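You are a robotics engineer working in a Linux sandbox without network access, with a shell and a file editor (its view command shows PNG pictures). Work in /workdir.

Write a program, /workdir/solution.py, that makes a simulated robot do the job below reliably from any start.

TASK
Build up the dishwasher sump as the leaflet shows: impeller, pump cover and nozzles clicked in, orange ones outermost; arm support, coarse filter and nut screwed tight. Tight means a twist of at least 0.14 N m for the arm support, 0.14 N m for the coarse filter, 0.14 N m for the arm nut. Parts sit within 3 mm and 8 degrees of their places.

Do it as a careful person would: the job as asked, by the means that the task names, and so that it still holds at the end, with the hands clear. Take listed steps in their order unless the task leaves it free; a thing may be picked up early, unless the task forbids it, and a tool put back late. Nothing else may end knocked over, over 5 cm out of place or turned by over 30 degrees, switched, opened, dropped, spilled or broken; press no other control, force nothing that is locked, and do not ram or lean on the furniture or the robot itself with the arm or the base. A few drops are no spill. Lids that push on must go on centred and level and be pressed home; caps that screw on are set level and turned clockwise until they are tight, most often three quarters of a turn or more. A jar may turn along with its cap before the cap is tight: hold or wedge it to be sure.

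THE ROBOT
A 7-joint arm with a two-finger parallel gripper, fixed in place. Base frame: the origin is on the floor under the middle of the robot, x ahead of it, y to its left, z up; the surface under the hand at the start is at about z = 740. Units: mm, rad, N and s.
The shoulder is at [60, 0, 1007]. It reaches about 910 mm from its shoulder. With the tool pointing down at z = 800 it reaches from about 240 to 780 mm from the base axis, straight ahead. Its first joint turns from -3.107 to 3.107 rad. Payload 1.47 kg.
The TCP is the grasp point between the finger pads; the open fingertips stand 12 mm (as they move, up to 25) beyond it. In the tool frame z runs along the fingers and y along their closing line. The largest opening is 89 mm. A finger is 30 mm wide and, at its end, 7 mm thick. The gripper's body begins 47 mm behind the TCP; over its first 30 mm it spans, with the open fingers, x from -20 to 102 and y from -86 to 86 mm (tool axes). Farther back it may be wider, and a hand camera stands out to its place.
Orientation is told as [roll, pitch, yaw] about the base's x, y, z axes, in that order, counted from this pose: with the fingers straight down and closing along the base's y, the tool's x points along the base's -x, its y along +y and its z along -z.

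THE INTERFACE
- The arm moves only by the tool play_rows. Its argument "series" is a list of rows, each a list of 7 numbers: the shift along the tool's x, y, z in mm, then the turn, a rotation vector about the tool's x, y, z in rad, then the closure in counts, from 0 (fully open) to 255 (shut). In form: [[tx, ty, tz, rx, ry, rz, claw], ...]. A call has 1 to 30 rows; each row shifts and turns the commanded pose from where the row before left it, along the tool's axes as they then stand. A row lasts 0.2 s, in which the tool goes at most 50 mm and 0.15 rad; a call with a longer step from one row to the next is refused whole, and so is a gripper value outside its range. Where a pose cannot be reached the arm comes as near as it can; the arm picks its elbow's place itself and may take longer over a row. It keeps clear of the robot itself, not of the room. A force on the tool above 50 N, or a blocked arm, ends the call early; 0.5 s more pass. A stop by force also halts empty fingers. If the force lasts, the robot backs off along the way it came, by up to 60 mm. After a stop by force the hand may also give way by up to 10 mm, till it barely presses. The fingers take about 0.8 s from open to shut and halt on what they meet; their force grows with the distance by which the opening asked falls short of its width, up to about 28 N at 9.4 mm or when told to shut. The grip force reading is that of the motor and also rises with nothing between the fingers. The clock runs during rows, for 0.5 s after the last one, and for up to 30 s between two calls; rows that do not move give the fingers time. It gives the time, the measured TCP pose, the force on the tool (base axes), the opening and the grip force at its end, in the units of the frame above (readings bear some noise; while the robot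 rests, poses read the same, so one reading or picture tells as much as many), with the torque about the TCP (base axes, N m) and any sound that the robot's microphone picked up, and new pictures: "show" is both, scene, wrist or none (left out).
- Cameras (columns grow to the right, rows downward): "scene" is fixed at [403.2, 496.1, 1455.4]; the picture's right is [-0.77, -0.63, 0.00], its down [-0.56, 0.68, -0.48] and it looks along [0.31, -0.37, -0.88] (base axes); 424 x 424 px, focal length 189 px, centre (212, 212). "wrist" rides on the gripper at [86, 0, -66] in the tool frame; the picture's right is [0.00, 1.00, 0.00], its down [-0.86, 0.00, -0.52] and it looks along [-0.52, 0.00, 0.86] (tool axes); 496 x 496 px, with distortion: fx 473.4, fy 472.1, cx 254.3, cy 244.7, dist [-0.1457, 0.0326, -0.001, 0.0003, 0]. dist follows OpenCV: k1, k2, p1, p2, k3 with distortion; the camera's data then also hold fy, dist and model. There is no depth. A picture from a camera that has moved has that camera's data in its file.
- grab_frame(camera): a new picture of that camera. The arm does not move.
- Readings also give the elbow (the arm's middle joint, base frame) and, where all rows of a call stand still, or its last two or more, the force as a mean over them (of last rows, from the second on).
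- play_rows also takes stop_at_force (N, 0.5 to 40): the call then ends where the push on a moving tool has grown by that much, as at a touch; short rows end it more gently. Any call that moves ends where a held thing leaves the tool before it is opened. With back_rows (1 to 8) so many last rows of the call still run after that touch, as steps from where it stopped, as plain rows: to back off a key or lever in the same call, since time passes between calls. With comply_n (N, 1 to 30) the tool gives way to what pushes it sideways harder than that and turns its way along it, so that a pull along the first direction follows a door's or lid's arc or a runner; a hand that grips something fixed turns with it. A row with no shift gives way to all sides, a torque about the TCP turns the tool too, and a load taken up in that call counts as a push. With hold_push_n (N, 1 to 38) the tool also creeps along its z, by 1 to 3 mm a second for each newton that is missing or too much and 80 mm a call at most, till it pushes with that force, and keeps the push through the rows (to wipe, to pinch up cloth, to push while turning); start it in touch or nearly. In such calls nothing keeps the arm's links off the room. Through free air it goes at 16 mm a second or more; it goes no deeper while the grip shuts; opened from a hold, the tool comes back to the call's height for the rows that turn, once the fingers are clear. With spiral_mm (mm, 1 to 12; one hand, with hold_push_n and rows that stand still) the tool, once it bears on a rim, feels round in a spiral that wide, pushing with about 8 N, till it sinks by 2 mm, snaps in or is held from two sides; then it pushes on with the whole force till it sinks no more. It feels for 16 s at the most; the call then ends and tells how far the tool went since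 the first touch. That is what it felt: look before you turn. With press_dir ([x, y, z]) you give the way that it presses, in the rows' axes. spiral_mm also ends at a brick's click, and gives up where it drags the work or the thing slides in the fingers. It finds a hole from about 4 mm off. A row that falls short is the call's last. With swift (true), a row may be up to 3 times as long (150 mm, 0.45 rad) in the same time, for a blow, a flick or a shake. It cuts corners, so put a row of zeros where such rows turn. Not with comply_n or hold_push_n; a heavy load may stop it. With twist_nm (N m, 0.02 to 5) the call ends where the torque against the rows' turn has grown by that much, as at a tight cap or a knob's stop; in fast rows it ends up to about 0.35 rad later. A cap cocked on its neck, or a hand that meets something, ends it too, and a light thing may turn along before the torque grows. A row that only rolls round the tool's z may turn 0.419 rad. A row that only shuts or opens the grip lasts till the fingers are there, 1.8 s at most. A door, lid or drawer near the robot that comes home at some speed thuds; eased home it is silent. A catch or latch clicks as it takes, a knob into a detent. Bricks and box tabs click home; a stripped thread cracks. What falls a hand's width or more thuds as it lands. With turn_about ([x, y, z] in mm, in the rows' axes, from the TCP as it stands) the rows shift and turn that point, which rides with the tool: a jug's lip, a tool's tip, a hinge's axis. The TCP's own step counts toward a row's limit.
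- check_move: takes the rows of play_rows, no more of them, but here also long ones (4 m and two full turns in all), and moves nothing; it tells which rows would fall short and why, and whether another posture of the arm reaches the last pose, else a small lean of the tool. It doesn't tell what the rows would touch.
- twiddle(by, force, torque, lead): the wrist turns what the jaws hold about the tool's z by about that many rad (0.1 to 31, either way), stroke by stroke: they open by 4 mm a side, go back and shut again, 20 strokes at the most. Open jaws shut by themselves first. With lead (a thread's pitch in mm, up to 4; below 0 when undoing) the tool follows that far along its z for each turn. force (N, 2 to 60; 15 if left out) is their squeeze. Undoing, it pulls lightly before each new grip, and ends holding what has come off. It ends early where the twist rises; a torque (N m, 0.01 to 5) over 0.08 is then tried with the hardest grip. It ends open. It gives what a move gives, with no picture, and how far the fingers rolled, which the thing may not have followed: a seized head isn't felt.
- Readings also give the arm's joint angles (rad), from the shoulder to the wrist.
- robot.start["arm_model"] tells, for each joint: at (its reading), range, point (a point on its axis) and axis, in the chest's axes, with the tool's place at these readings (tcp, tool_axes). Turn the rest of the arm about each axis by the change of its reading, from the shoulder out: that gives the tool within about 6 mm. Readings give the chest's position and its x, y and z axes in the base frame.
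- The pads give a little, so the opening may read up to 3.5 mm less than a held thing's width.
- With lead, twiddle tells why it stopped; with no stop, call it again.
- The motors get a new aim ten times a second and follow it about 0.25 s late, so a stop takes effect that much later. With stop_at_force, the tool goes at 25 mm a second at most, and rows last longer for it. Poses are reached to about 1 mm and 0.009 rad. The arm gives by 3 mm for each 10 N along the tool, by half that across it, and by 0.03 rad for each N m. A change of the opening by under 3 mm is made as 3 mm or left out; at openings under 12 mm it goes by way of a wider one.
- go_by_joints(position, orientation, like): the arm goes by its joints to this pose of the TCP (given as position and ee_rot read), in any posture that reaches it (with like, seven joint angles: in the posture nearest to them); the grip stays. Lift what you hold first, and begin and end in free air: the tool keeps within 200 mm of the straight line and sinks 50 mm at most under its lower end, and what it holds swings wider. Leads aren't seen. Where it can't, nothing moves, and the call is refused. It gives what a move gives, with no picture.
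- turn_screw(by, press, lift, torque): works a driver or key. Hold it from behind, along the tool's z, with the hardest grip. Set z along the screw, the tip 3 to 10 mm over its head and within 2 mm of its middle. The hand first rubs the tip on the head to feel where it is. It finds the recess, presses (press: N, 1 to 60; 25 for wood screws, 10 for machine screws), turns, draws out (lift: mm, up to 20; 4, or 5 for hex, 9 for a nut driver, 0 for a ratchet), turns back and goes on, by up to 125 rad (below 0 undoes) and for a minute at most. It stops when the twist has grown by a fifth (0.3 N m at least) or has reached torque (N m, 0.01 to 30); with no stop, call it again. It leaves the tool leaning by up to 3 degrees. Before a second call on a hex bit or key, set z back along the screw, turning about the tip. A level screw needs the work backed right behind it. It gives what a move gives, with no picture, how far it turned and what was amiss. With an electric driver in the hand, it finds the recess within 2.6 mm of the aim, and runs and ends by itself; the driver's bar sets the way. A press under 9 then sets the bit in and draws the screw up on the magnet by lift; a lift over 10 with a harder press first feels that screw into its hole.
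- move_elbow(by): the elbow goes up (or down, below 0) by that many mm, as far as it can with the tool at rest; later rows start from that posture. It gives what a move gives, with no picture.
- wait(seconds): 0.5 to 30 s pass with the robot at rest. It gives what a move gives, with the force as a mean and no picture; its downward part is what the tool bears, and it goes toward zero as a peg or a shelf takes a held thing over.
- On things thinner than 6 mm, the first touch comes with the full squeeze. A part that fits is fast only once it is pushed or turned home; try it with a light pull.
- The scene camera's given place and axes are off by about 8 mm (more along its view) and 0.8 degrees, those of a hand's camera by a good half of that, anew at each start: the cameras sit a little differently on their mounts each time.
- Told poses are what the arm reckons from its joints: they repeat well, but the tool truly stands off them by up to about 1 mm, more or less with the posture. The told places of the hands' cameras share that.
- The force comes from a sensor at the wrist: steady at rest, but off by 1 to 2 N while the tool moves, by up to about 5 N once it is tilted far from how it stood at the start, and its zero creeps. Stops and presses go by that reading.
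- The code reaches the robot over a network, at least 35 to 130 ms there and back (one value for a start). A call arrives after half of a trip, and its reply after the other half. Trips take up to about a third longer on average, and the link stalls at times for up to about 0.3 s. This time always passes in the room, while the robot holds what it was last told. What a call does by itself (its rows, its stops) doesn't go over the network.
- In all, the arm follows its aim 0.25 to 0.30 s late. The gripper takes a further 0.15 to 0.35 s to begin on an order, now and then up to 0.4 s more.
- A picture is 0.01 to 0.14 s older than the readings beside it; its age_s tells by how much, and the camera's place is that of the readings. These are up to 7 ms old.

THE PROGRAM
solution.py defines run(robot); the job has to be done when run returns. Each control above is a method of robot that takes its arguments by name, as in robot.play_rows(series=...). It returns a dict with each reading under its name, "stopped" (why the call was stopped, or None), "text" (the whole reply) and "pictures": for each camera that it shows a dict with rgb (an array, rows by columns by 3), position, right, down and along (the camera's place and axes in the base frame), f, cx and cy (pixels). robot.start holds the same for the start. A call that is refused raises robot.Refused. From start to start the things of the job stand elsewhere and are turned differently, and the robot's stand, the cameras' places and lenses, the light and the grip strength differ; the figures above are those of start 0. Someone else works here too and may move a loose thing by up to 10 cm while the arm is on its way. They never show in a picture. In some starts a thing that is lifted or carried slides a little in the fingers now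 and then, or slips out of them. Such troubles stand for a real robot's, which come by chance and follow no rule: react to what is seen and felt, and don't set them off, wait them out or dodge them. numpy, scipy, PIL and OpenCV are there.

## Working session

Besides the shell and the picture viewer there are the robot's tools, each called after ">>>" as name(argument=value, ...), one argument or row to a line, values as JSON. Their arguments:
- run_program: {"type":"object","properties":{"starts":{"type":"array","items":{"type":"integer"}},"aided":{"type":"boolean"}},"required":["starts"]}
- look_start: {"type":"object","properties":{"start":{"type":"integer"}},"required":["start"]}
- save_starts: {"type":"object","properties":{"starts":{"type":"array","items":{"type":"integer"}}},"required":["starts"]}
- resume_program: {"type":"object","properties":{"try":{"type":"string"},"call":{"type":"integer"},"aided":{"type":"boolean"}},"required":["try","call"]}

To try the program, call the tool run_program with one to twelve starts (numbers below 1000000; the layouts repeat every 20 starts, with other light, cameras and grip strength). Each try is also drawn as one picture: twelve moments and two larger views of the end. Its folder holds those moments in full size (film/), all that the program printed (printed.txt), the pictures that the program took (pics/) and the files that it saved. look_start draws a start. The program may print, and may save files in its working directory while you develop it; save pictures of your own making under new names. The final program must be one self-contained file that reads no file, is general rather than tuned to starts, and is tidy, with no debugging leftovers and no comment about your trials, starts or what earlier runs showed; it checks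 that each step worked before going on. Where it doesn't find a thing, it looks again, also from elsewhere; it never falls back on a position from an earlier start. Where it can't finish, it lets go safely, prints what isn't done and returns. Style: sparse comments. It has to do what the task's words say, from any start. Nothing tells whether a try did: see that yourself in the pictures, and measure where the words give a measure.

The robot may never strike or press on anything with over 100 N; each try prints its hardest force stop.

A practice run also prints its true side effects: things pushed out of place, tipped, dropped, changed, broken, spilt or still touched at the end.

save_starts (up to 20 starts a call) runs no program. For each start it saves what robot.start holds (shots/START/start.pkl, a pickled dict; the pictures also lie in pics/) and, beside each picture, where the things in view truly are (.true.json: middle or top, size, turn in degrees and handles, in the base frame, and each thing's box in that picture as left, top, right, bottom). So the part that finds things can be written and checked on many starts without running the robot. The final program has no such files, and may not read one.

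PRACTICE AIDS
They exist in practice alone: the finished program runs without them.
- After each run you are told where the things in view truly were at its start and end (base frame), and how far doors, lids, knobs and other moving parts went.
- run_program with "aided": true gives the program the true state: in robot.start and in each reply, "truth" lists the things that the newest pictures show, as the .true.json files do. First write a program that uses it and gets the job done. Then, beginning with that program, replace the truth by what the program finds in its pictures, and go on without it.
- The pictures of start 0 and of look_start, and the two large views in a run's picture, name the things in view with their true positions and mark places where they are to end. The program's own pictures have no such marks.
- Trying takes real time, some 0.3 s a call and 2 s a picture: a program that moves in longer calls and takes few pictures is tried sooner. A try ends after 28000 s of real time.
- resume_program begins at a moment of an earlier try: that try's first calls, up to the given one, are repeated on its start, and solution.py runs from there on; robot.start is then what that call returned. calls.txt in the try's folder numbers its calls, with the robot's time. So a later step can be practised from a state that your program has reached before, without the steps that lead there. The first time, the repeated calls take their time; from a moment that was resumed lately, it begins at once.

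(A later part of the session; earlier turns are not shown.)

>>> run_program(
  starts=[120,125,126,131],
  aided=true,
)

```text
start 120: the program crashed; ended at 104 s after 32 calls; force stops 0; side effects: none; picture: runs/026_start120/film.png
truly, at the start (base frame, mm): dishwasher sump middle [550.0, -7.0, 776.0], turned -88.0 degrees; diverter disc middle [748.0, -82.0, 748.0], turned -129.0 degrees; filter screen middle [578.0, 409.0, 748.0], turned 97.0 degrees; fine filter middle [672.0, -260.0, 783.0], turned 63.0 degrees; bearing ring middle [406.0, 478.0, 745.0], turned 11.0 degrees; spray arm middle [385.0, 100.0, 750.0], turned -90.0 degrees; thrust washer middle [329.0, 212.0, 744.0], turned 9.0 degrees; pump impeller middle [497.0, -232.0, 749.0], turned -127.0 degrees; pump cover middle [392.0, -369.0, 752.0], turned -138.0 degrees; arm support middle [507.0, -322.0, 765.0], turned 175.0 degrees; coarse filter middle [386.0, -209.0, 774.0], turned -144.0 degrees; blue nozzle middle [486.0, 167.0, 749.0], turned -113.0 degrees; blue nozzle middle [617.0, 189.0, 749.0], turned 56.0 degrees; blue nozzle middle [326.0, 55.0, 749.0], turned -159.0 degrees; blue nozzle middle [318.0, 293.0, 749.0], turned 143.0 degrees; orange nozzle middle [320.0, 365.0, 749.0], turned 26.0 degrees
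truly, at the end (base frame, mm): dishwasher sump middle [550.0, -7.0, 776.0], turned -88.0 degrees; check valve middle [331.0, -47.0, 752.0], turned 54.0 degrees; diverter disc middle [553.0, -72.0, 784.0], turned -82.0 degrees; filter screen middle [578.0, 409.0, 748.0], turned 97.0 degrees; fine filter middle [672.0, -260.0, 783.0], turned 63.0 degrees; spray arm middle [385.0, 100.0, 750.0], turned -90.0 degrees; pump impeller middle [497.0, -232.0, 749.0], turned -127.0 degrees; pump cover middle [392.0, -369.0, 752.0], turned -138.0 degrees; arm support middle [507.0, -322.0, 765.0], turned 175.0 degrees; coarse filter middle [386.0, -209.0, 774.0], turned -144.0 degrees
Traceback (most recent call last):
  File "solution.py", line 1960, in run
    job.work()
    ~~~~~~~~^^
  File "solution.py", line 1998, in work
    try: self.persist(self.carry_out, STEPS[i]); log('RESULT', STEPS[i].part, what, 'ok')
         ~~~~~~~~~~~~^^^^^^^^^^^^^^^^^^^^^^^^^^
  File "solution.py", line 2006, in persist
    self.set_aside(); return action(*arguments)
                             ~~~~~~^^^^^^^^^^^^
  File "solution.py", line 1903, in carry_out
    body, grasp, rest = self.choose(step)
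                        ~~~~~~~~~~~^^^^^^
  File "solution.py", line 1666, in choose
    parts.insert(0, self.search(step))
                    ~~~~~~~~~~~^^^^^^
  File "solution.py", line 1652, in search
    ways.insert(near is None or norm((near - self.sump.middle)[:2]) > 250, lambda: self.in_sump(step))
    ~~~~~~~~~~~^^^^^^^^^^^^^^^^^^^^^^^^^^^^^^^^^^^^^^^^^^^^^^^^^^^^^^^^^^^^^^^^^^^^^^^^^^^^^^^^^^^^^^^
TypeError: 'numpy.bool' object cannot be interpreted as an integer

start 125: the program crashed; ended at 104 s after 33 calls; force stops 0; side effects: none; picture: runs/026_start125/film.png
truly, at the start (base frame, mm): dishwasher sump middle [537.0, 66.0, 776.0], turned -81.0 degrees; check valve middle [613.0, -154.0, 752.0], turned -86.0 degrees; diverter disc middle [429.0, -190.0, 748.0], turned 166.0 degrees; filter screen middle [582.0, 405.0, 748.0], turned -92.0 degrees; fine filter middle [602.0, -334.0, 783.0], turned -74.0 degrees; spray arm middle [377.0, 110.0, 750.0], turned -89.0 degrees; pump impeller middle [516.0, -169.0, 749.0], turned -97.0 degrees; pump cover middle [312.0, -169.0, 752.0], turned 149.0 degrees; arm support middle [699.0, -205.0, 765.0], turned -156.0 degrees; coarse filter middle [442.0, -349.0, 774.0], turned 141.0 degrees; nozzle holder middle [398.0, 365.0, 745.0], turned -90.0 degrees
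truly, at the end (base frame, mm): dishwasher sump middle [537.0, 66.0, 776.0], turned -81.0 degrees; check valve middle [613.0, -154.0, 752.0], turned -86.0 degrees; diverter disc middle [543.0, -12.0, 798.0], turned -88.0 degrees; filter screen middle [582.0, 405.0, 748.0], turned -92.0 degrees; fine filter middle [602.0, -334.0, 783.0], turned -74.0 degrees; spray arm middle [377.0, 110.0, 750.0], turned -89.0 degrees; pump impeller middle [516.0, -169.0, 749.0], turned -97.0 degrees; pump cover middle [312.0, -169.0, 752.0], turned 149.0 degrees; arm support middle [699.0, -205.0, 765.0], turned -156.0 degrees; coarse filter middle [442.0, -349.0, 774.0], turned 141.0 degrees; sump leaflet middle [805.0, 321.0, 873.0], turned -85.0 degrees; nozzle holder middle [398.0, 365.0, 745.0], turned -90.0 degrees
Traceback (most recent call last):
  File "solution.py", line 1960, in run
    job.work()
    ~~~~~~~~^^
  File "solution.py", line 1998, in work
    try: self.persist(self.carry_out, STEPS[i]); log('RESULT', STEPS[i].part, what, 'ok')
         ~~~~~~~~~~~~^^^^^^^^^^^^^^^^^^^^^^^^^^
  File "solution.py", line 2006, in persist
    self.set_aside(); return action(*arguments)
                             ~~~~~~^^^^^^^^^^^^
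  File "solution.py", line 1903, in carry_out
    body, grasp, rest = self.choose(step)
                        ~~~~~~~~~~~^^^^^^
  File "solution.py", line 1666, in choose
    parts.insert(0, self.search(step))
                    ~~~~~~~~~~~^^^^^^
  File "solution.py", line 1652, in search
    ways.insert(near is None or norm((near - self.sump.middle)[:2]) > 250, lambda: self.in_sump(step))
    ~~~~~~~~~~~^^^^^^^^^^^^^^^^^^^^^^^^^^^^^^^^^^^^^^^^^^^^^^^^^^^^^^^^^^^^^^^^^^^^^^^^^^^^^^^^^^^^^^^
TypeError: 'numpy.bool' object cannot be interpreted as an integer

start 126: the program crashed; ended at 106 s after 33 calls; force stops 0; side effects: none; picture: runs/026_start126/film.png
truly, at the start (base frame, mm): dishwasher sump middle [580.0, 2.0, 776.0], turned -92.0 degrees; diverter disc middle [365.0, -388.0, 748.0], turned -61.0 degrees; filter screen middle [570.0, 310.0, 748.0], turned -90.0 degrees; fine filter middle [666.0, -439.0, 783.0], turned 163.0 degrees; spray arm middle [412.0, -61.0, 750.0], turned -94.0 degrees; pump impeller middle [519.0, -458.0, 749.0], turned 173.0 degrees; pump cover middle [766.0, -307.0, 752.0], turned -144.0 degrees; arm support middle [593.0, -220.0, 765.0], turned -164.0 degrees; coarse filter middle [480.0, -325.0, 791.0], turned -91.0 degrees; blue nozzle middle [381.0, 180.0, 749.0], turned 137.0 degrees; blue nozzle middle [321.0, 193.0, 749.0], turned 47.0 degrees; blue nozzle middle [323.0, 298.0, 749.0], turned 95.0 degrees; orange nozzle middle [348.0, 79.0, 749.0], turned -48.0 degrees; nozzle holder middle [398.0, 265.0, 745.0], turned -90.0 degrees
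truly, at the end (base frame, mm): dishwasher sump middle [580.0, 2.0, 776.0], turned -92.0 degrees; diverter disc middle [578.0, -62.0, 784.0], turned -78.0 degrees; filter screen middle [570.0, 310.0, 748.0], turned -90.0 degrees; fine filter middle [666.0, -439.0, 783.0], turned 163.0 degrees; spray arm middle [412.0, -61.0, 750.0], turned -94.0 degrees; pump impeller middle [519.0, -458.0, 749.0], turned 173.0 degrees; pump cover middle [766.0, -307.0, 752.0], turned -144.0 degrees; arm support middle [593.0, -220.0, 765.0], turned -164.0 degrees; coarse filter middle [480.0, -325.0, 791.0], turned -91.0 degrees; orange nozzle middle [348.0, 79.0, 749.0], turned -48.0 degrees; nozzle holder middle [398.0, 265.0, 745.0], turned -90.0 degrees; sump leaflet middle [841.0, 256.0, 873.0], turned -96.0 degrees
Traceback (most recent call last):
  File "solution.py", line 1960, in run
    job.work()
    ~~~~~~~~^^
  File "solution.py", line 1998, in work
    try: self.persist(self.carry_out, STEPS[i]); log('RESULT', STEPS[i].part, what, 'ok')
         ~~~~~~~~~~~~^^^^^^^^^^^^^^^^^^^^^^^^^^
  File "solution.py", line 2006, in persist
    self.set_aside(); return action(*arguments)
                             ~~~~~~^^^^^^^^^^^^
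  File "solution.py", line 1903, in carry_out
    body, grasp, rest = self.choose(step)
                        ~~~~~~~~~~~^^^^^^
  File "solution.py", line 1666, in choose
    parts.insert(0, self.search(step))
                    ~~~~~~~~~~~^^^^^^
  File "solution.py", line 1652, in search
    ways.insert(near is None or norm((near - self.sump.middle)[:2]) > 250, lambda: self.in_sump(step))
    ~~~~~~~~~~~^^^^^^^^^^^^^^^^^^^^^^^^^^^^^^^^^^^^^^^^^^^^^^^^^^^^^^^^^^^^^^^^^^^^^^^^^^^^^^^^^^^^^^^
TypeError: 'numpy.bool' object cannot be interpreted as an integer

start 131: the program crashed; ended at 103 s after 32 calls; force stops 0; side effects: none; picture: runs/026_start131/film.png
truly, at the start (base frame, mm): dishwasher sump middle [505.0, 96.0, 776.0], turned -91.0 degrees; check valve middle [332.0, -307.0, 752.0], turned -7.0 degrees; diverter disc middle [403.0, -117.0, 748.0], turned -45.0 degrees; filter screen middle [490.0, 418.0, 748.0], turned -95.0 degrees; fine filter middle [648.0, -275.0, 783.0], turned 119.0 degrees; spray arm middle [332.0, 123.0, 750.0], turned -97.0 degrees; pump impeller middle [260.0, -293.0, 749.0], turned 100.0 degrees; pump cover middle [302.0, -181.0, 752.0], turned -115.0 degrees; arm support middle [672.0, -116.0, 765.0], turned 4.0 degrees; coarse filter middle [426.0, -271.0, 774.0], turned -58.0 degrees; blue nozzle middle [238.0, 9.0, 749.0], turned 38.0 degrees; nozzle holder middle [298.0, 365.0, 745.0], turned -90.0 degrees
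truly, at the end (base frame, mm): dishwasher sump middle [505.0, 96.0, 776.0], turned -91.0 degrees; check valve middle [332.0, -307.0, 752.0], turned -7.0 degrees; diverter disc middle [504.0, 32.0, 784.0], turned -91.0 degrees; filter screen middle [490.0, 418.0, 748.0], turned -95.0 degrees; fine filter middle [648.0, -275.0, 783.0], turned 119.0 degrees; spray arm middle [332.0, 123.0, 750.0], turned -97.0 degrees; pump impeller middle [260.0, -293.0, 749.0], turned 100.0 degrees; pump cover middle [302.0, -181.0, 752.0], turned -115.0 degrees; arm support middle [672.0, -116.0, 765.0], turned 4.0 degrees; coarse filter middle [426.0, -271.0, 774.0], turned -58.0 degrees; blue nozzle middle [223.0, 92.0, 749.0], turned 68.0 degrees; sump leaflet middle [729.0, 195.0, 873.0], turned -94.0 degrees; nozzle holder middle [298.0, 365.0, 745.0], turned -90.0 degrees
Traceback (most recent call last):
  File "solution.py", line 1960, in run
    job.work()
    ~~~~~~~~^^
  File "solution.py", line 1998, in work
    try: self.persist(self.carry_out, STEPS[i]); log('RESULT', STEPS[i].part, what, 'ok')
         ~~~~~~~~~~~~^^^^^^^^^^^^^^^^^^^^^^^^^^
  File "solution.py", line 2006, in persist
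    self.set_aside(); return action(*arguments)
                             ~~~~~~^^^^^^^^^^^^
  File "solution.py", line 1903, in carry_out
    body, grasp, rest = self.choose(step)
                        ~~~~~~~~~~~^^^^^^
  File "solution.py", line 1666, in choose
    parts.insert(0, self.search(step))
                    ~~~~~~~~~~~^^^^^^
  File "solution.py", line 1652, in search
    ways.insert(near is None or norm((near - self.sump.middle)[:2]) > 250, lambda: self.in_sump(step))
    ~~~~~~~~~~~^^^^^^^^^^^^^^^^^^^^^^^^^^^^^^^^^^^^^^^^^^^^^^^^^^^^^^^^^^^^^^^^^^^^^^^^^^^^^^^^^^^^^^^
TypeError: 'numpy.bool' object cannot be interpreted as an integer
```

```bash
cd /workdir/dev && wc -l src/*.py hooks.py x_drop.py && cat src/h_job.py
```

```text
   105 src/a_base.py
   190 src/b_shapes.py
   148 src/c_arm.py
   210 src/d_vision.py
   245 src/e_find.py
   267 src/f_plan.py
   294 src/g_work.py
   390 src/h_job.py
    96 hooks.py
    46 x_drop.py
  1991 total
class Step(NamedTuple):
    """A part, its seat on its base and how far it goes in. From its catch on, it clicks in by force or is screwed."""
    part: str
    seat: tuple
    travel: float
    catch: float = 0.0
    force: float = 0.0
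    pitch: float = 0.0
    base: str = 'sump'


STEPS = [
    Step('diverter disc', (*NECK, 36.2), 14),
    Step('check valve', (*DRAIN, 34.2), 8),
    Step('impeller', (*PUMP, 36.2), 11, 1.1, force=20),
    Step('pump cover', (*PUMP, 36.2), 18, 1.1, force=20),
    Step('arm support', (*NECK, 42.8), 11, 6, pitch=3),
    Step('filter screen', (0, 0, 66), 91),
    Step('fine filter', (*WELL, 4.4), 76),
    Step('coarse filter', (*WELL, 8), 83, 4, pitch=4),
    Step('bearing ring', (*NECK, 106), 51),
    Step('spray arm', (*NECK, 116), 41),
    *(Step('orange nozzle' if jet == JETS[-1] else 'blue nozzle', (side * jet, 0, 9), 7, 7, force=12, base='spray arm')
      for side in (-1, 1) for jet in JETS),
    Step('thrust washer', (*NECK, 136), 21),
    Step('arm nut', (*NECK, 144.3), 12.5, 7.7, pitch=1.25),
]
TIGHT = np.linspace(0.22, 0.165, 14)


class Job(Handler):
    """Goes through the leaflet's steps."""

    def __init__(self, robot):
        super().__init__(robot)
        self.done = self.searches = 0

    @property
    def sump(self):
        return self.named('sump')[0]

    def seats(self, step):
        period = SHAPES[step.part].period if not step.pitch else 0
        place = self.named(step.base)[0].pose.out(np.array(step.seat, float))
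        return [Pose(place, turn(Z * (self.sump.pose.yaw + angle))) for angle in np.arange(0, 6.2, period or np.pi / 12)]

    def seat_under(self, body, step):
        """The seat, if the part already stands in it."""
        seat = min(self.seats(step), key=lambda seat: abs(wrap(seat.yaw - body.pose.yaw)))
        turned = body.shape.period and not step.pitch and abs(wrap(seat.yaw - body.pose.yaw)) > 0.08
        x, y, z = body.pose.p - seat.p
        return seat if np.hypot(x, y) < 2.5 and z < step.catch + 2.5 and body.pose.axis[2] > 0.995 and not turned else None

    def in_sump(self, step):
        """The part, if it has fallen on to the sump or close beside it."""
        sides = (0, 80, 0), (-110, 0, 0), (0, -80, 0), (110, 0, 0)
        views = [view for side in sides for view in self.look_round(self.sump.pose.out(np.array(side)))]
        if not views or not self.fit_sump(views[0]):
            return None
        if any(body.carrier for body in self.named('spray arm')):
            self.fit_spray_arm(views[-1])
        self.arm.grip(OPEN)
        scan, seat = Scan(self.eye, self.wood, step.part), self.seats(step)[0]
        pose, merit = scan.over_seat(seat, step.travel, self.look_closely(seat.p + Z * scan.body.shape.height) + views)
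        fits = [(pose, merit - 0.1)]
        for spot in scan.spots(self.sump, views) if scan.body.shape.radius < 40 else []:
            if fits[-1][1] < 0.48:
                fits.append(scan.at_spot(spot, self.look_closely(spot) or views))
        scan.body.pose, merit = max(fits, key=lambda fit: fit[1])
        scan_done(self, scan, fits, views)  #dev
        if merit < 0.37:
            return None
        self.eye.bodies.append(scan.body)
        return scan.body

    def search(self, step):
        """Looks for a part round its last place, in the sump and all over the table; after false finds it begins further on."""
        near = self.last_seen.pop(step.part, None)
        ways = [lambda: self.on_table(step.part, self.survey(13)), lambda: self.on_table(step.part, self.survey(-6))]
        ways.insert(near is None or norm((near - self.sump.middle)[:2]) > 250, lambda: self.in_sump(step))
        if near is not None:
            ways.insert(0, lambda: self.on_table(step.part, self.look_round(near)))
        first, self.searches = self.searches // 3, self.searches + 1
        for way in ways[first:] + ways[:first]:
            if body := way():
                return body
        raise Trouble(f'the {step.part} was not found')

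    def choose(self, step):
        """A loose part for the step, a grasp on it, and the pose on the table where it first has to go, if any."""
        parts = sorted((body for body in self.named(step.part) if body.carrier is None),
                       key=lambda body: norm(body.middle - self.arm.pose.p))
        if step.part in self.last_seen or not parts:
            parts.insert(0, self.search(step))
        for body in parts:
            if not step.catch and self.seat_under(body, step):
                return body, None, None
            if route := self.planner(body).route(self.seats(step)):
                log('route', body.name, body.middle, route[0].hold, np.degrees(route[0].lean), route[0].cost, route[1] and route[1].p)  #dev
                return body, *route
        raise Trouble(f'there is no way to take the {step.part}')

    def fit_sump(self, view):
        """Measures the sump, which may have crept; tells whether it is there."""
        sump = self.sump
        if len(self.eye.outline(sump, sump.pose, view)) < 60:
            log('sump hidden')  #dev
            return True
        for reach, least in (1.2, 0.6), (5, 0.5), (14, 0.42):
            pose, share = self.eye.fit(sump, [view], [slide(X, reach), slide(Y, reach), spin(Z, reach / 120)])
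            report('base', self, sump, pose, share, view)  #dev
            if share > least:
                sump.pose = pose
                return True
        return False

    def find_sump(self):
        """Finds the sump after it was moved; what is mounted in it goes along."""
        sump = self.sump
        mounted = [body for body in self.eye.bodies if body.carrier not in (None, self.arm)]
        self.eye.bodies = [body for body in self.eye.bodies if body not in (sump, *mounted)]
        try:
            found = self.on_table('sump', self.look_round(sump.middle)) or self.on_table('sump', self.survey(13))
            if found:
                self.eye.bodies.remove(found)
                sump.pose = found.pose
        finally:
            self.eye.bodies += [sump, *mounted]

    def fit_spray_arm(self, view):
        """Measures how the spray arm has turned and tipped on its spindle."""
        body = self.named('spray arm')[0]
        tip, shifts = spin(body.pose.R[:, 1], 0.05), [slide(X, 1), slide(Y, 1)]
        for moves, fine, least in (([spin(Z, 0.12), tip], shifts, 0.5), ([spin(Z, 0.1), *np.multiply(shifts, 5)], [tip], 0.5),
                                   ([spin(Z, 1.5), tip], shifts, 0.35)):
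            pose, share = self.eye.fit(body, [view], moves, fine=[*fine, slide(Z, 0.7)])
            report('base', self, body, pose, share, view)  #dev
            if share > least:
                body.pose = pose
                return
        raise Trouble('the spray arm is not where it should be')

    def bring(self, body, step):
        """Takes the held part over its seat and measures both; gives the seat."""
        base = self.named(step.base)[0]
        for _ in range(3):
            places = self.planner(body).places(self.grasp, self.seats(step), 0.5 * bool(step.pitch))
            seats = [seat for _, seat in places[:4]]
            i, view = self.travel(*((seat + Z * (step.travel + 25)) @ body.local.inverse() for seat in seats))
            local = base.pose.inverse() @ seats[i]
            self.measure_load(view)
            if self.fit_sump(view):
                if step.base == 'spray arm':
                    self.fit_spray_arm(view)
                return base.pose @ local
            self.find_sump()
        raise Trouble('the sump is not where it should be')

    def lower(self, body, goal, step):
        """Lets the part down until it bears at the goal; it feels for the opening if it lands on a rim."""
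        tool = goal @ body.local.inverse()
        self.check(self.arm.move(tool + Z * (step.travel - step.catch + 6), 10, 0))
        for attempt in range(3):
            if attempt:
                self.arm.play([], 5, hold_push_n=9, spiral_mm=4, press_dir=(-Z @ self.arm.pose.R).tolist())
                tool = self.arm.pose + Z * min(goal.p[2] - body.pose.p[2], 0)
            touched = self.arm.move(tool + Z * -5, 4, stop_at_force=4)['stopped']
            log('contact', body.pose.p - goal.p)  #dev
            if not touched or not self.holding():
                break
            if body.pose.p[2] < goal.p[2] + 1.6 or self.slid_to(body, goal):
                return
        raise Trouble(f'the {body.name} did not go in')

    def slid_to(self, body, goal):
        """Whether the part, having slid in the fingers, is at the goal although the hand is not."""
        view, moves = self.look(), [slide(X, 1.2), slide(Y, 1.2)]
        here = self.eye.fit(body, [view], moves)
        there = self.eye.fit(body, [view], moves, goal)
        report('here', self, body, *here, view)  #dev
        report('there', self, body, *there, view)  #dev
        if there[1] > max(here[1] + 0.1, 0.4):
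            body.pose = there[0]
            return True
        return False

    def slide_in(self, body, seat):
        """Lands a nozzle beside its hole and slides it there, as a touch on the rim would set the spray arm spinning."""
        outward = flat(bearing(seat.p - self.named('spray arm')[0].pose.p))
        tool = seat @ body.local.inverse() + 8 * outward
        self.check(self.arm.move(tool + Z * 12, 10, 1))
        if not self.arm.move(tool + Z * -12, 3, stop_at_force=3)['stopped'] or not self.holding():
            raise Trouble(f'the {body.name} did not meet the spray arm')
        log('contact', body.pose.p - seat.p)  #dev
        self.arm.move(self.arm.pose + (seat.p - outward - body.pose.p) * [1, 1, 0], 1.2, 1)
        log('slid', body.pose.p - seat.p)  #dev

    def push(self, force):
        """Pushes down, leaning inward as the arm gives outward; tells whether a snap was heard."""
        way = 0.13 * flat(bearing(self.chain.base - self.arm.pose.p)) - Z
        self.arm.move(self.arm.pose + 30 * way, 1.2, 0, stop_at_force=force)
        return 'snap' in self.arm.heard

    def press(self, body, step):
        """Pushes the part, harder and harder, until it snaps in."""
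        if not any(self.push(step.force * share) for share in (0.5, 0.7, 1, 1.4)):
            raise Trouble(f'the {body.name} did not click in')

    def wind(self, seat, angle, pitch, **options):
        """Turns clockwise round the seat and down along its thread, with a light push."""
        start = self.arm.aim + Z * (self.arm.pose.p[2] - self.arm.aim.p[2] - 1.8)
        angles = np.linspace(0, angle, int(angle / 0.08) + 2)[1:]
        poses = [start.turned(turn(-Z * a), seat.p) + Z * (-pitch * a / (2 * np.pi)) for a in angles]
        stopped = self.arm.follow(poses, 0, **options)['stopped']
        if self.arm.width < self.grasp.hold.width - 5:
            raise Trouble(f'the fingers lost the {self.held.name}')
        return stopped

    def screw(self, body, seat, step):
        """Turns the part, stroke by stroke, until it is tight; less twist will do once the sump turns along."""
        self.arm.play([], 2)
        slack = self.arm.twist
        for _ in range(int(8 + 5 * step.catch / step.pitch)):
            if self.arm.q[6] > 2.3:
                self.regrip(body, seat)
            stopped = self.wind(seat, min(2.4 - self.arm.q[6], 2.3), step.pitch, twist_nm=0.12)
            log('screw', self.arm.q[6], body.pose.p - seat.p, self.arm.twist - slack)  #dev
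            for tight in TIGHT if stopped or self.arm.twist > slack + 0.1 else []:
                self.wind(seat, 0.04, step.pitch)
                log('tighten', self.arm.q[6], body.pose.p - seat.p, self.arm.twist - slack)  #dev
                if self.arm.twist > slack + tight:
                    return
        raise Trouble(f'the {body.name} did not get tight')

    def regrip(self, body, seat):
        """Lets go of the part, turns back and takes it again, centred on its seat."""
        keyed = bool(body.shape.period)
        back = np.pi if keyed else 4.3
        body.ride(None)
        body.pose = Pose([*seat.p[:2], max(body.pose.p[2], seat.p[2])], turn(Z * body.pose.yaw))
        tool = Pose(body.pose.out(self.grasp.tool.p), turn(Z * back) @ swing(self.arm.pose.axis, -Z) @ self.arm.pose.R)
        self.arm.grip(self.grasp.hold.opened(46 if keyed else 10))
        self.arm.move(Pose(tool.p, self.arm.pose.R), rest=0)
        self.arm.play(np.tile([0, 0, 0, 0, 0, -back / 12], (12, 1)), 1)
        self.arm.settle()
        self.arm.move(tool, rest=1)
        self.arm.grip(0)
        body.ride(self.arm)
        probe(self, 'regrip')  #dev

    def insert(self, body, step):
        """Brings the held part to its seat, as far as the catch; gives the seat."""
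        seat = self.bring(body, step)
        if step.base == 'sump':
            self.lower(body, seat + Z * step.catch, step)
        elif abs(self.jet_angle(step)) < 0.45:
            self.slide_in(body, seat)
        else:
            raise Trouble('the spray arm has turned away')
        return seat

    def fasten(self, body, seat, step):
        """Presses or screws the held part home, if it needs that, and lets go. A part on its thread is never pulled at."""
        if step.force:
            self.press(body, step)
        if step.pitch:
            try:
                self.screw(body, seat, step)
            except Trouble:
                self.release()
                self.forget(body)
                raise
            seat = seat.turned(turn(Z * (body.pose.yaw - seat.yaw)), seat.p)
        log('in', body.pose.p - seat.p)  #dev
        self.release()
        body.pose = seat
        self.mount(body, step)

    def mount(self, body, step):
        """Counts the part as built in, once it has clicked or is seen in its seat."""
        if not step.force:
            view = self.look()
            pose, share = self.eye.fit(body, [view], [slide(X, 1.5), slide(Y, 1.5), slide(Z, 1.5)])
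            report('seated', self, body, pose, share, view)  #dev
            if share < 0.33:
                self.forget(body)
                raise Trouble(f'the {body.name} is not in its seat')
        body.fast = bool(step.pitch)
        body.ride(self.named(step.base)[0])

    def turn_spray_arm(self, yaw):
        """Turns the spray arm on its spindle."""
        body = self.named('spray arm')[0]
        space = self.space(body, *(other for other in self.eye.bodies if other.carrier is body))
        angle = wrap(yaw - body.pose.yaw)
        for grasp, by in itertools.product(self.planner(body).grasps((0,)), (angle, angle - np.sign(angle) * 2 * np.pi)):
            tool = body.pose @ grasp.tool
            poses = [tool.turned(turn(Z * a), body.pose.p) for a in np.linspace(0, by, 28)]
            tips = np.vstack([pose.out(grasp.tool.into(np.outer([-156, 156], X) + 25 * Z)) for pose in poses])
            if (space.reachable(poses, self.chain.solve(tool)) and space.round_points(tips) > 12
                    and min(space.round_hand(pose, grasp.opening) for pose in poses) > 2):
                break
        else:
            raise Trouble('there is no room to turn the spray arm')
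        self.arm.grip(grasp.opening)
        view = self.travel(tool.back(self.hover_distance(body, grasp)))[1]
        self.fit_sump(view)
        self.fit_spray_arm(view)
        self.close_on(body, grasp)
        by += wrap(yaw - body.pose.yaw - by)
        self.arm.follow([self.arm.aim.turned(turn(Z * a), body.pose.p) for a in np.linspace(0, by, int(abs(by) / 0.1) + 2)[1:]])
        self.release()
        body.ride(self.sump)

    def jet_angle(self, step):
        """How far the spray arm has to turn for the nozzle's hole to lie over the sump, where it can be pressed on."""
        return wrap(self.sump.pose.yaw + np.pi * (step.seat[0] > 0) - self.named('spray arm')[0].pose.yaw)

    def bring_jet_round(self, step):
        body = self.named('spray arm')[0]
        if not any(other.carrier is body for other in self.eye.bodies):
            body.pose = body.pose.turned(turn(Z * np.pi * round(self.jet_angle(step) / np.pi)), body.middle)
        if abs(self.jet_angle(step)) > 0.3:
            self.turn_spray_arm(body.pose.yaw + self.jet_angle(step))

    def carry_out(self, step):
        """Gets the part into the fingers the right way up, by way of the table if need be, and builds it in."""
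        if step.base == 'spray arm':
            self.bring_jet_round(step)
        for _ in range(8):
            body, grasp, rest = self.choose(step)
            seat, self.arm.heard = self.seat_under(body, step), ''
            if grasp is None:
                body.pose = seat
                return body.ride(self.sump)
            if not self.take(body, grasp):
                continue
            if seat and not rest:
                return self.fasten(body, seat, step)
            self.lift(40 + step.travel * (norm((body.middle - self.seats(step)[0].p)[:2]) < 25))
            if not rest:
                return self.fasten(body, self.insert(body, step), step)
            self.put_down(rest)
        raise Trouble(f'the {step.part} could not be taken up')

    def finish(self):
        """Sets the spray arm along the sump, and takes the hand away."""
        body = self.named('spray arm')[0]
        self.arm.move(self.arm.pose + Z * 60, rest=0)
        self.fit_spray_arm(self.look())
        if abs(wrap(body.pose.yaw - self.sump.pose.yaw, np.pi)) > 0.06:
            self.turn_spray_arm(body.pose.yaw + wrap(self.sump.pose.yaw - body.pose.yaw, np.pi))
        self.arm.move(self.arm.pose + Z * (self.level + 330 - self.arm.pose.p[2]))

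    def persist(self, action, *arguments):
        """Tries an action several times, each time from an empty hand."""
        for tries_left in reversed(range(4)):
            try:
                self.set_aside()
                return action(*arguments)
            except Trouble as trouble:
                log('TROUBLE', trouble)  #dev
                if not tries_left:
                    raise

    def work(self):
        self.explore()
        while self.done < len(STEPS):
            checkpoint(self)  #dev
            self.persist(self.carry_out, STEPS[self.done])
            self.done, self.searches = self.done + 1, 0
        checkpoint(self)  #dev
        self.persist(self.finish)

    def give_up(self, trouble):
        with contextlib.suppress(Trouble):
            self.set_aside()
        self.arm.grip(OPEN)
        self.arm.move(self.arm.pose + Z * 80)
        print(f'Stopped, as {trouble}. Not done:', ', '.join(step.part for step in STEPS[self.done:]) or 'the last check')


def run(robot):
    robot = patched(robot)  #dev
    job = Job(robot)
    resume(job)  #dev
    try:
        job.work()
    except Trouble as trouble:
        job.give_up(trouble)
```

```bash
cd /workdir/dev && cat src/g_work.py
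```

```text
THINGS = [name for name in SHAPES if not name.endswith(' nozzle')] + ['blue nozzle'] * 4 + ['orange nozzle'] * 2


class Barred(Trouble):
    """There is no free way to a pose."""


class Bench:
    """The robot at its table: it gets about, and keeps track of where things are."""

    def __init__(self, robot):
        self.arm, self.eye = Arm(robot), Eye()
        self.chain, self.level = self.arm.chain, TABLE
        self.held = self.chart = self.wood = None
        self.shunned, self.last_seen = [], {}

    def named(self, name):
        return [body for body in self.eye.bodies if body.name == name]

    def forget(self, body):
        self.eye.bodies.remove(body)
        self.last_seen[body.name] = body.middle

    def space(self, *without):
        return Space([body for body in self.eye.bodies if body not in (self.held, *without)], self.chain, self.level)

    def planner(self, body):
        return Planner(body, self.space(body), self.chart, self.shunned)

    def look(self, reply=None):
        if not (reply and reply.get('pictures')):
            reply = self.arm.play([], 1, show='wrist')
        return View(reply['pictures']['wrist'], self.arm.pose, self.arm.width, self.eye)

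    def ways(self, goal):
        """Lists of polar waypoints from here to the goal, short ones first."""
        here, there = self.chain.polar(self.arm.aim), self.chain.polar(goal)
        yield here, there
        top = min(max(here[2], there[2]), self.level + 330)
        for rise, pull in (0, 0), (30, 0), (70, 0), (30, 50), (120, 0), (70, 110), (130, 110), (0, 200), (200, 200):
            up, over = (np.r_[end[0] + np.clip(470 - end[0], -pull, pull), end[1], top + rise, end[3:]] for end in (here, there))
            yield from ((here, over, there), (here, up, there), (here, up, over, there))
            if pull > 100:
                yield here, up, up * [1, 1, 1, 0, 0, 1], over * [1, 1, 1, 0, 0, 1], over, there

    def travel(self, *goals):
        """Takes the tool to the first of the goals that a free way leads to; gives its number and the view from there."""
        load = self.held and self.held.local.out(self.held.shape.skin[::4])
        space = self.space()
        goals = [(i, goal) for i, goal in enumerate(goals) if self.chain.solve(goal) is not None]
        for attempt in range(2 * bool(goals)):
            if attempt:
                self.unwind(space, load)
            for i, goal, way in ((i, goal, way) for i, goal in goals for way in self.ways(goal)):
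                legs = [self.chain.arc(a, b) for a, b in zip(way, way[1:]) if np.abs(a - b).max() > 1e-6]
                poses = [self.arm.aim] + sum(legs, [])
                if space.passable(poses, self.arm.width, load) and space.reachable(poses[2::2], self.arm.q):
                    log('way', len(way), way[1][2], self.arm.q)  #dev
                    reply = self.check(self.arm.follow(sum((leg[1::2] + leg[-1:] for leg in legs), []), 1, show='wrist'))
                    if norm(self.arm.pose.p - goal.p) < 6 and norm(rotvec(self.arm.pose.R.T @ goal.R)) < 0.04:
                        log('landed', self.arm.pose.p - self.arm.aim.p)  #dev
                        self.arm.settle()
                        return i, self.look(reply)
                    break
        raise Barred('the way is barred')

    def unwind(self, space, load):
        """Brings the arm to a plain posture high above the table."""
        log('unwind', self.arm.q)  #dev
        here = self.chain.polar(self.arm.pose)
        for rise, pull in (250, 200), (180, 100), (100, 0):
            up = np.r_[here[0] + np.clip(470 - here[0], -pull, pull), here[1], min(here[2] + rise, self.level + 380), here[3:]]
            poses = [self.arm.aim] + self.chain.arc(here, up)
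            if space.passable(poses, self.arm.width, load):
                self.check(self.arm.follow(poses[2::2]))
                break
        plain = self.chain.solve(self.chain.placed(np.r_[470, here[1], self.level + 340, 0, 0, np.clip(here[5], -2, 2)]))
        shares = np.linspace(0, 1, 25)[:, None]
        for raised in (0, 0.3, 0.6):
            path = self.arm.q + shares * (plain - self.arm.q) + np.sin(np.pi * shares) * raised * np.array([0, -1, 0, -1, 0, 0, 0])
            tools = [self.chain.forward(q)[0] for q in path]
            if min(min(space.round_tool(tool, self.arm.width, load), space.round_links(q)) for tool, q in zip(tools, path)) > 20:
                for hops in ([24], [12, 24], range(4, 25, 4))[bool(raised):]:
                    with contextlib.suppress(Refusal):
                        for i in hops:
                            self.check(self.arm.jump(tools[i], path[i]))
                        return

    @staticmethod
    def check(reply):
        if reply['stopped']:
            raise Trouble(f'a move was {reply["stopped"]}')
        return reply

    def views_from(self, choices):
        """A view for each list of poses that holds one within reach."""
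        views = []
        for poses in choices:
            with contextlib.suppress(Barred):
                views.append(self.travel(*poses)[1])
        return views

    def over(self, reach, angle, height, lean):
        """The tool's pose for a picture from above a spot on the table."""
        R = hand(angle, lean)
        return Pose(self.chain.base + reach * flat(angle) + Z * (self.level + height) - R @ CAMERA.p, R)

    def survey(self, shift=0.0):
        """Pictures of the whole table."""
        rings = (430, 0.35, range(100, -60, -38)), (690, 0.543, range(-56, 110, 26))
        return self.views_from([self.over(reach, np.radians(angle + shift), 490, lean)]
                               for reach, lean, angles in rings for angle in angles)

    def look_round(self, spot):
        """Pictures of the table round a spot, which the fingers leave free."""
        reach, angle = self.chain.polar(Pose(spot))[:2]
        return self.views_from([self.over(far, angle + aside / far, height, np.clip(0.45 + np.arctan((reach - far) / height), 0, 0.9))
                                for height, far in ((380, np.clip(reach, 400, 700)), (420, np.clip(reach, 480, 620)))]
                               for aside in (-45, 45))

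    def look_closely(self, spot):
        """Pictures of a spot from three sides on which nothing hides it."""
        space, way = self.space(), bearing(spot - self.chain.base)
        sides = [[Pose(spot + Z * height, hand(way + angle)) for height in (105, 150, 200)] for angle in np.linspace(2.4, -2.4, 7)]
        sides = [[tool for tool in tools if space.round_hand(tool, self.arm.width) > 15
                  and space.round_points(np.linspace(spot, tool.out(CAMERA.p), 40)[4:]) > 4] for tools in sides]
        sides = [tools for tools in sides if tools]
        return self.views_from(sum(sides[first:first + 2], []) for first in range(0, len(sides), 2 + len(sides) // 7))

    def calibrate(self, sump, survey):
        """Measures the sump from all round, and with it the camera's mount and the table's height."""
        way = bearing(sump.middle - self.chain.base)
        spot = self.chain.base + flat(way) * min(norm((sump.middle - self.chain.base)[:2]), 590) + Z * self.level
        views = self.views_from([Pose(spot + Z * height, hand(way + angle))] for height, angles in
                                ((290, (0,)), (250, (-1.6, 1.6)), (160, (2.4, 0.8, -0.8, -2.4))) for angle in angles)
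        if len(views) < 4:
            return
        moves = np.array([slide(X, 25), slide(Y, 25), spin(Z, 0.15)])
        pose, _ = self.eye.fit(sump, views[:1], moves, fine=[slide(Z, 15)])
        pose, _ = self.eye.refine(sump, pose + Z * (self.level - pose.p[2]), views[:3], moves, 14, True)
        pose, _ = self.eye.refine(sump, pose, views, moves, 5, True)
        views += [view for view in survey if len(self.eye.outline(sump, pose, view)) > 200]
        sump.pose, share = self.eye.refine(sump, pose, views, np.array([*moves, slide(Z, 3)]), 3, True)
        log('calibrated', sump.pose.p, sump.pose.yaw, share, self.eye.mount.p, rotvec(self.eye.mount.R) * 200)  #dev
        if share > 0.45:
            self.level, self.eye.calibrated = sump.pose.p[2], True

    def missing(self):
        names = list(THINGS)
        for body in self.eye.bodies:
            names.remove(body.name)
        return names

    def explore(self):
        """Finds the sump, and then all else."""
        self.arm.move(self.arm.pose + Z * max(0, self.level + 380 - self.arm.pose.p[2]), 45, 0)
        for shift in (0, 12, -9):
            self.eye.bodies, self.eye.mount = [], Pose()
            views = self.survey(shift)
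            self.wood = table_tint(views)
            self.chart = Chart(views, self.wood, self.level)
            self.chart.find(self.eye, ['sump', 'leaflet'])
            for sump in self.named('sump'):
                self.calibrate(sump, views)
            if self.eye.calibrated:
                self.eye.bodies = self.named('sump')
                self.chart = Chart(views, self.wood, self.level)
                self.chart.find(self.eye, self.missing())
                log('missing', self.missing())  #dev
                return
        raise Trouble('the sump was not found')

    def on_table(self, name, views):
        """The thing, if the views show it on the table."""
        found = views and Chart(views, self.wood, self.level, self.chart.table).find(self.eye, [name])
        log('search', name, len(views), found and found[0].middle)  #dev
        return found[0] if found else None

    def measure(self, body, view):
        """Fits a body that is at rest; tells whether it is there."""
        shape, poses = body.shape, [body.pose]
        if len(self.eye.outline(body, body.pose, view)) < 25:
            return True
        if shape.small:
            poses += shape.all_rests(body.middle, body.skin()[:, 2].min())
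        fits = [self.eye.fit(body, [view], loose_moves(shape, pose, 7, min(12 / shape.radius, 0.45)), pose) for pose in poses]
        measured(fits)  #dev
        pose, share = max(fits, key=lambda fit: fit[1] + 0.08 * (fit is fits[0]))
        if shape.period and shape.radius < 70:
            pose, share = self.eye.fit(body, [view], [spin(pose.axis, shape.period / 2)], pose, loose_moves(shape, pose, 3, 0.1))
        report('measure', self, body, pose, share, view)  #dev
        if share > 0.3:
            body.pose = pose
        return share > 0.3


class Handler(Bench):
    """Picks parts up, measures them in the fingers and puts them down."""

    @staticmethod
    def hover_distance(body, grasp):
        depth = fingertip(grasp.opening) - grasp.tool.into(body.shape.skin)[:, 2].min()
        return np.clip(depth + 16, 45, 80)

    def take(self, body, grasp):
        """Grips the body where it is; tells False if it has to be planned for anew."""
        before = self.origin = body.pose
        tool = before @ grasp.tool
        self.arm.grip(grasp.opening)
        self.shunned.append(tool)
        if not self.measure(body, self.travel(tool.back(self.hover_distance(body, grasp)))[1]):
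            self.forget(body)
            return False
        if norm(body.pose.out(grasp.tool.p) - tool.p) > 5 or norm(rotvec(before.R.T @ body.pose.R)) > 0.12:
            self.shunned.pop()
            return False
        self.close_on(body, grasp)
        self.shunned.pop()
        probe(self, 'closed')  #dev
        return True

    def lift(self, by):
        self.check(self.arm.move(self.arm.pose + Z * by, 15, 0))

    def close_on(self, body, grasp):
        """Closes the fingers on the body; for a very low hold they first feel down to its foot."""
        tool, distance = body.pose @ grasp.tool, self.hover_distance(body, grasp)
        self.arm.move(tool.back(distance - 14), rest=0)
        blocked = self.arm.move(tool, 10, stop_at_force=9)['stopped']
        if not blocked:
            if grasp.hold.high - grasp.hold.low < 4:
                self.arm.move(tool + Z * -5, 1, stop_at_force=2)
            self.arm.grip(0)
        if blocked or abs(self.arm.width + 0.5 - grasp.hold.width) > 3.5:
            self.arm.grip(grasp.opening)
            self.arm.move(tool.back(distance))
            raise Trouble(f'the fingers did not close on the {body.name}')
        self.held, self.grasp = body, grasp
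        body.ride(self.arm)
        body.local = body.local + -body.local.out(Z * grasp.hold.high)[1] * Y

    def measure_load(self, view):
        """Fits the held body, which may have slid or turned between the pads; a small change is the likelier one."""
        body, (x, y, z) = self.held, self.arm.pose.R.T
        fine = [slide(y, 1)] + [spin(body.pose.axis, 0.03)] * bool(body.shape.period)
        tip = spin(y, 0.2) + slide(np.cross(y, body.middle - self.arm.pose.back(-15).p), 0.2)
        fits = []
        for moves in [slide(x, 2)], [slide(z, 9), tip], [slide(x, 7), slide(z, 9), spin(y, 0.2)]:
            pose, share = self.eye.fit(body, [view], moves, fine=fine)
            report(('still', 'sunk', 'slid')[len(fits)], self, body, pose, share, view)  #dev
            shift = np.abs((pose.out(body.shape.middle) - body.middle) @ self.arm.pose.R)
            change = shift @ [0.03 if self.grasp.lean else 0.07, 0, 0.02] + 0.6 * between(pose.axis, body.pose.axis)
            fits.append((share - change, pose))
        log('load', [round(fit[0], 2) for fit in fits])  #dev
        body.pose = max(fits, key=lambda fit: fit[0])[1]

    def release(self, by=8):
        body, self.held = self.held, None
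        body.ride(None)
        self.arm.grip(self.grasp.hold.opened(by))
        self.arm.move(self.arm.pose.back(self.hover_distance(body, self.grasp)), 15, 0)

    def put_down(self, *poses):
        """Sets the held body on the table in the first of the poses that it can be brought to."""
        body = self.held
        goals = [tipped(body.shape, self.grasp, pose) for pose in poses]
        i, view = self.travel(*((goal + Z * 35) @ body.local.inverse() for goal in goals))
        self.measure_load(view)
        tool = goals[i] @ body.local.inverse()
        self.check(self.arm.move(tool + Z * 12, rest=0))
        self.arm.move(tool + Z * -5, 3, stop_at_force=3)
        log('put down', body.pose.p - poses[i].p)  #dev
        self.release(10)
        body.pose = poses[i]

    def holding(self):
        """Whether the fingers still hold their load; a lost one will be looked for."""
        if self.held:
            self.arm.play([], 3)
            if self.arm.width < self.grasp.hold.width - 5:
                self.held.ride(None)
                self.forget(self.held)
                log('LOST', self.held.name, self.held.middle)  #dev
                self.held = None
        return bool(self.held)

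    def set_aside(self):
        """Empties the hand: what it holds goes back where it came from, or to another bare place."""
        if self.holding():
            body = self.held
            self.arm.move(self.arm.pose + Z * np.clip(self.level + 170 - body.pose.p[2], 0, 110), 12, 0)
            planner, tilt = self.planner(body), min(body.shape.tilts, key=lambda tilt: abs(abs(self.grasp.lean) - tilt))
            self.put_down(*(pose for spot in planner.spots()[:5]
                            for _, pose in planner.rest_places(self.grasp, planner.rests(spot, tilt))[:1]), self.origin)
```

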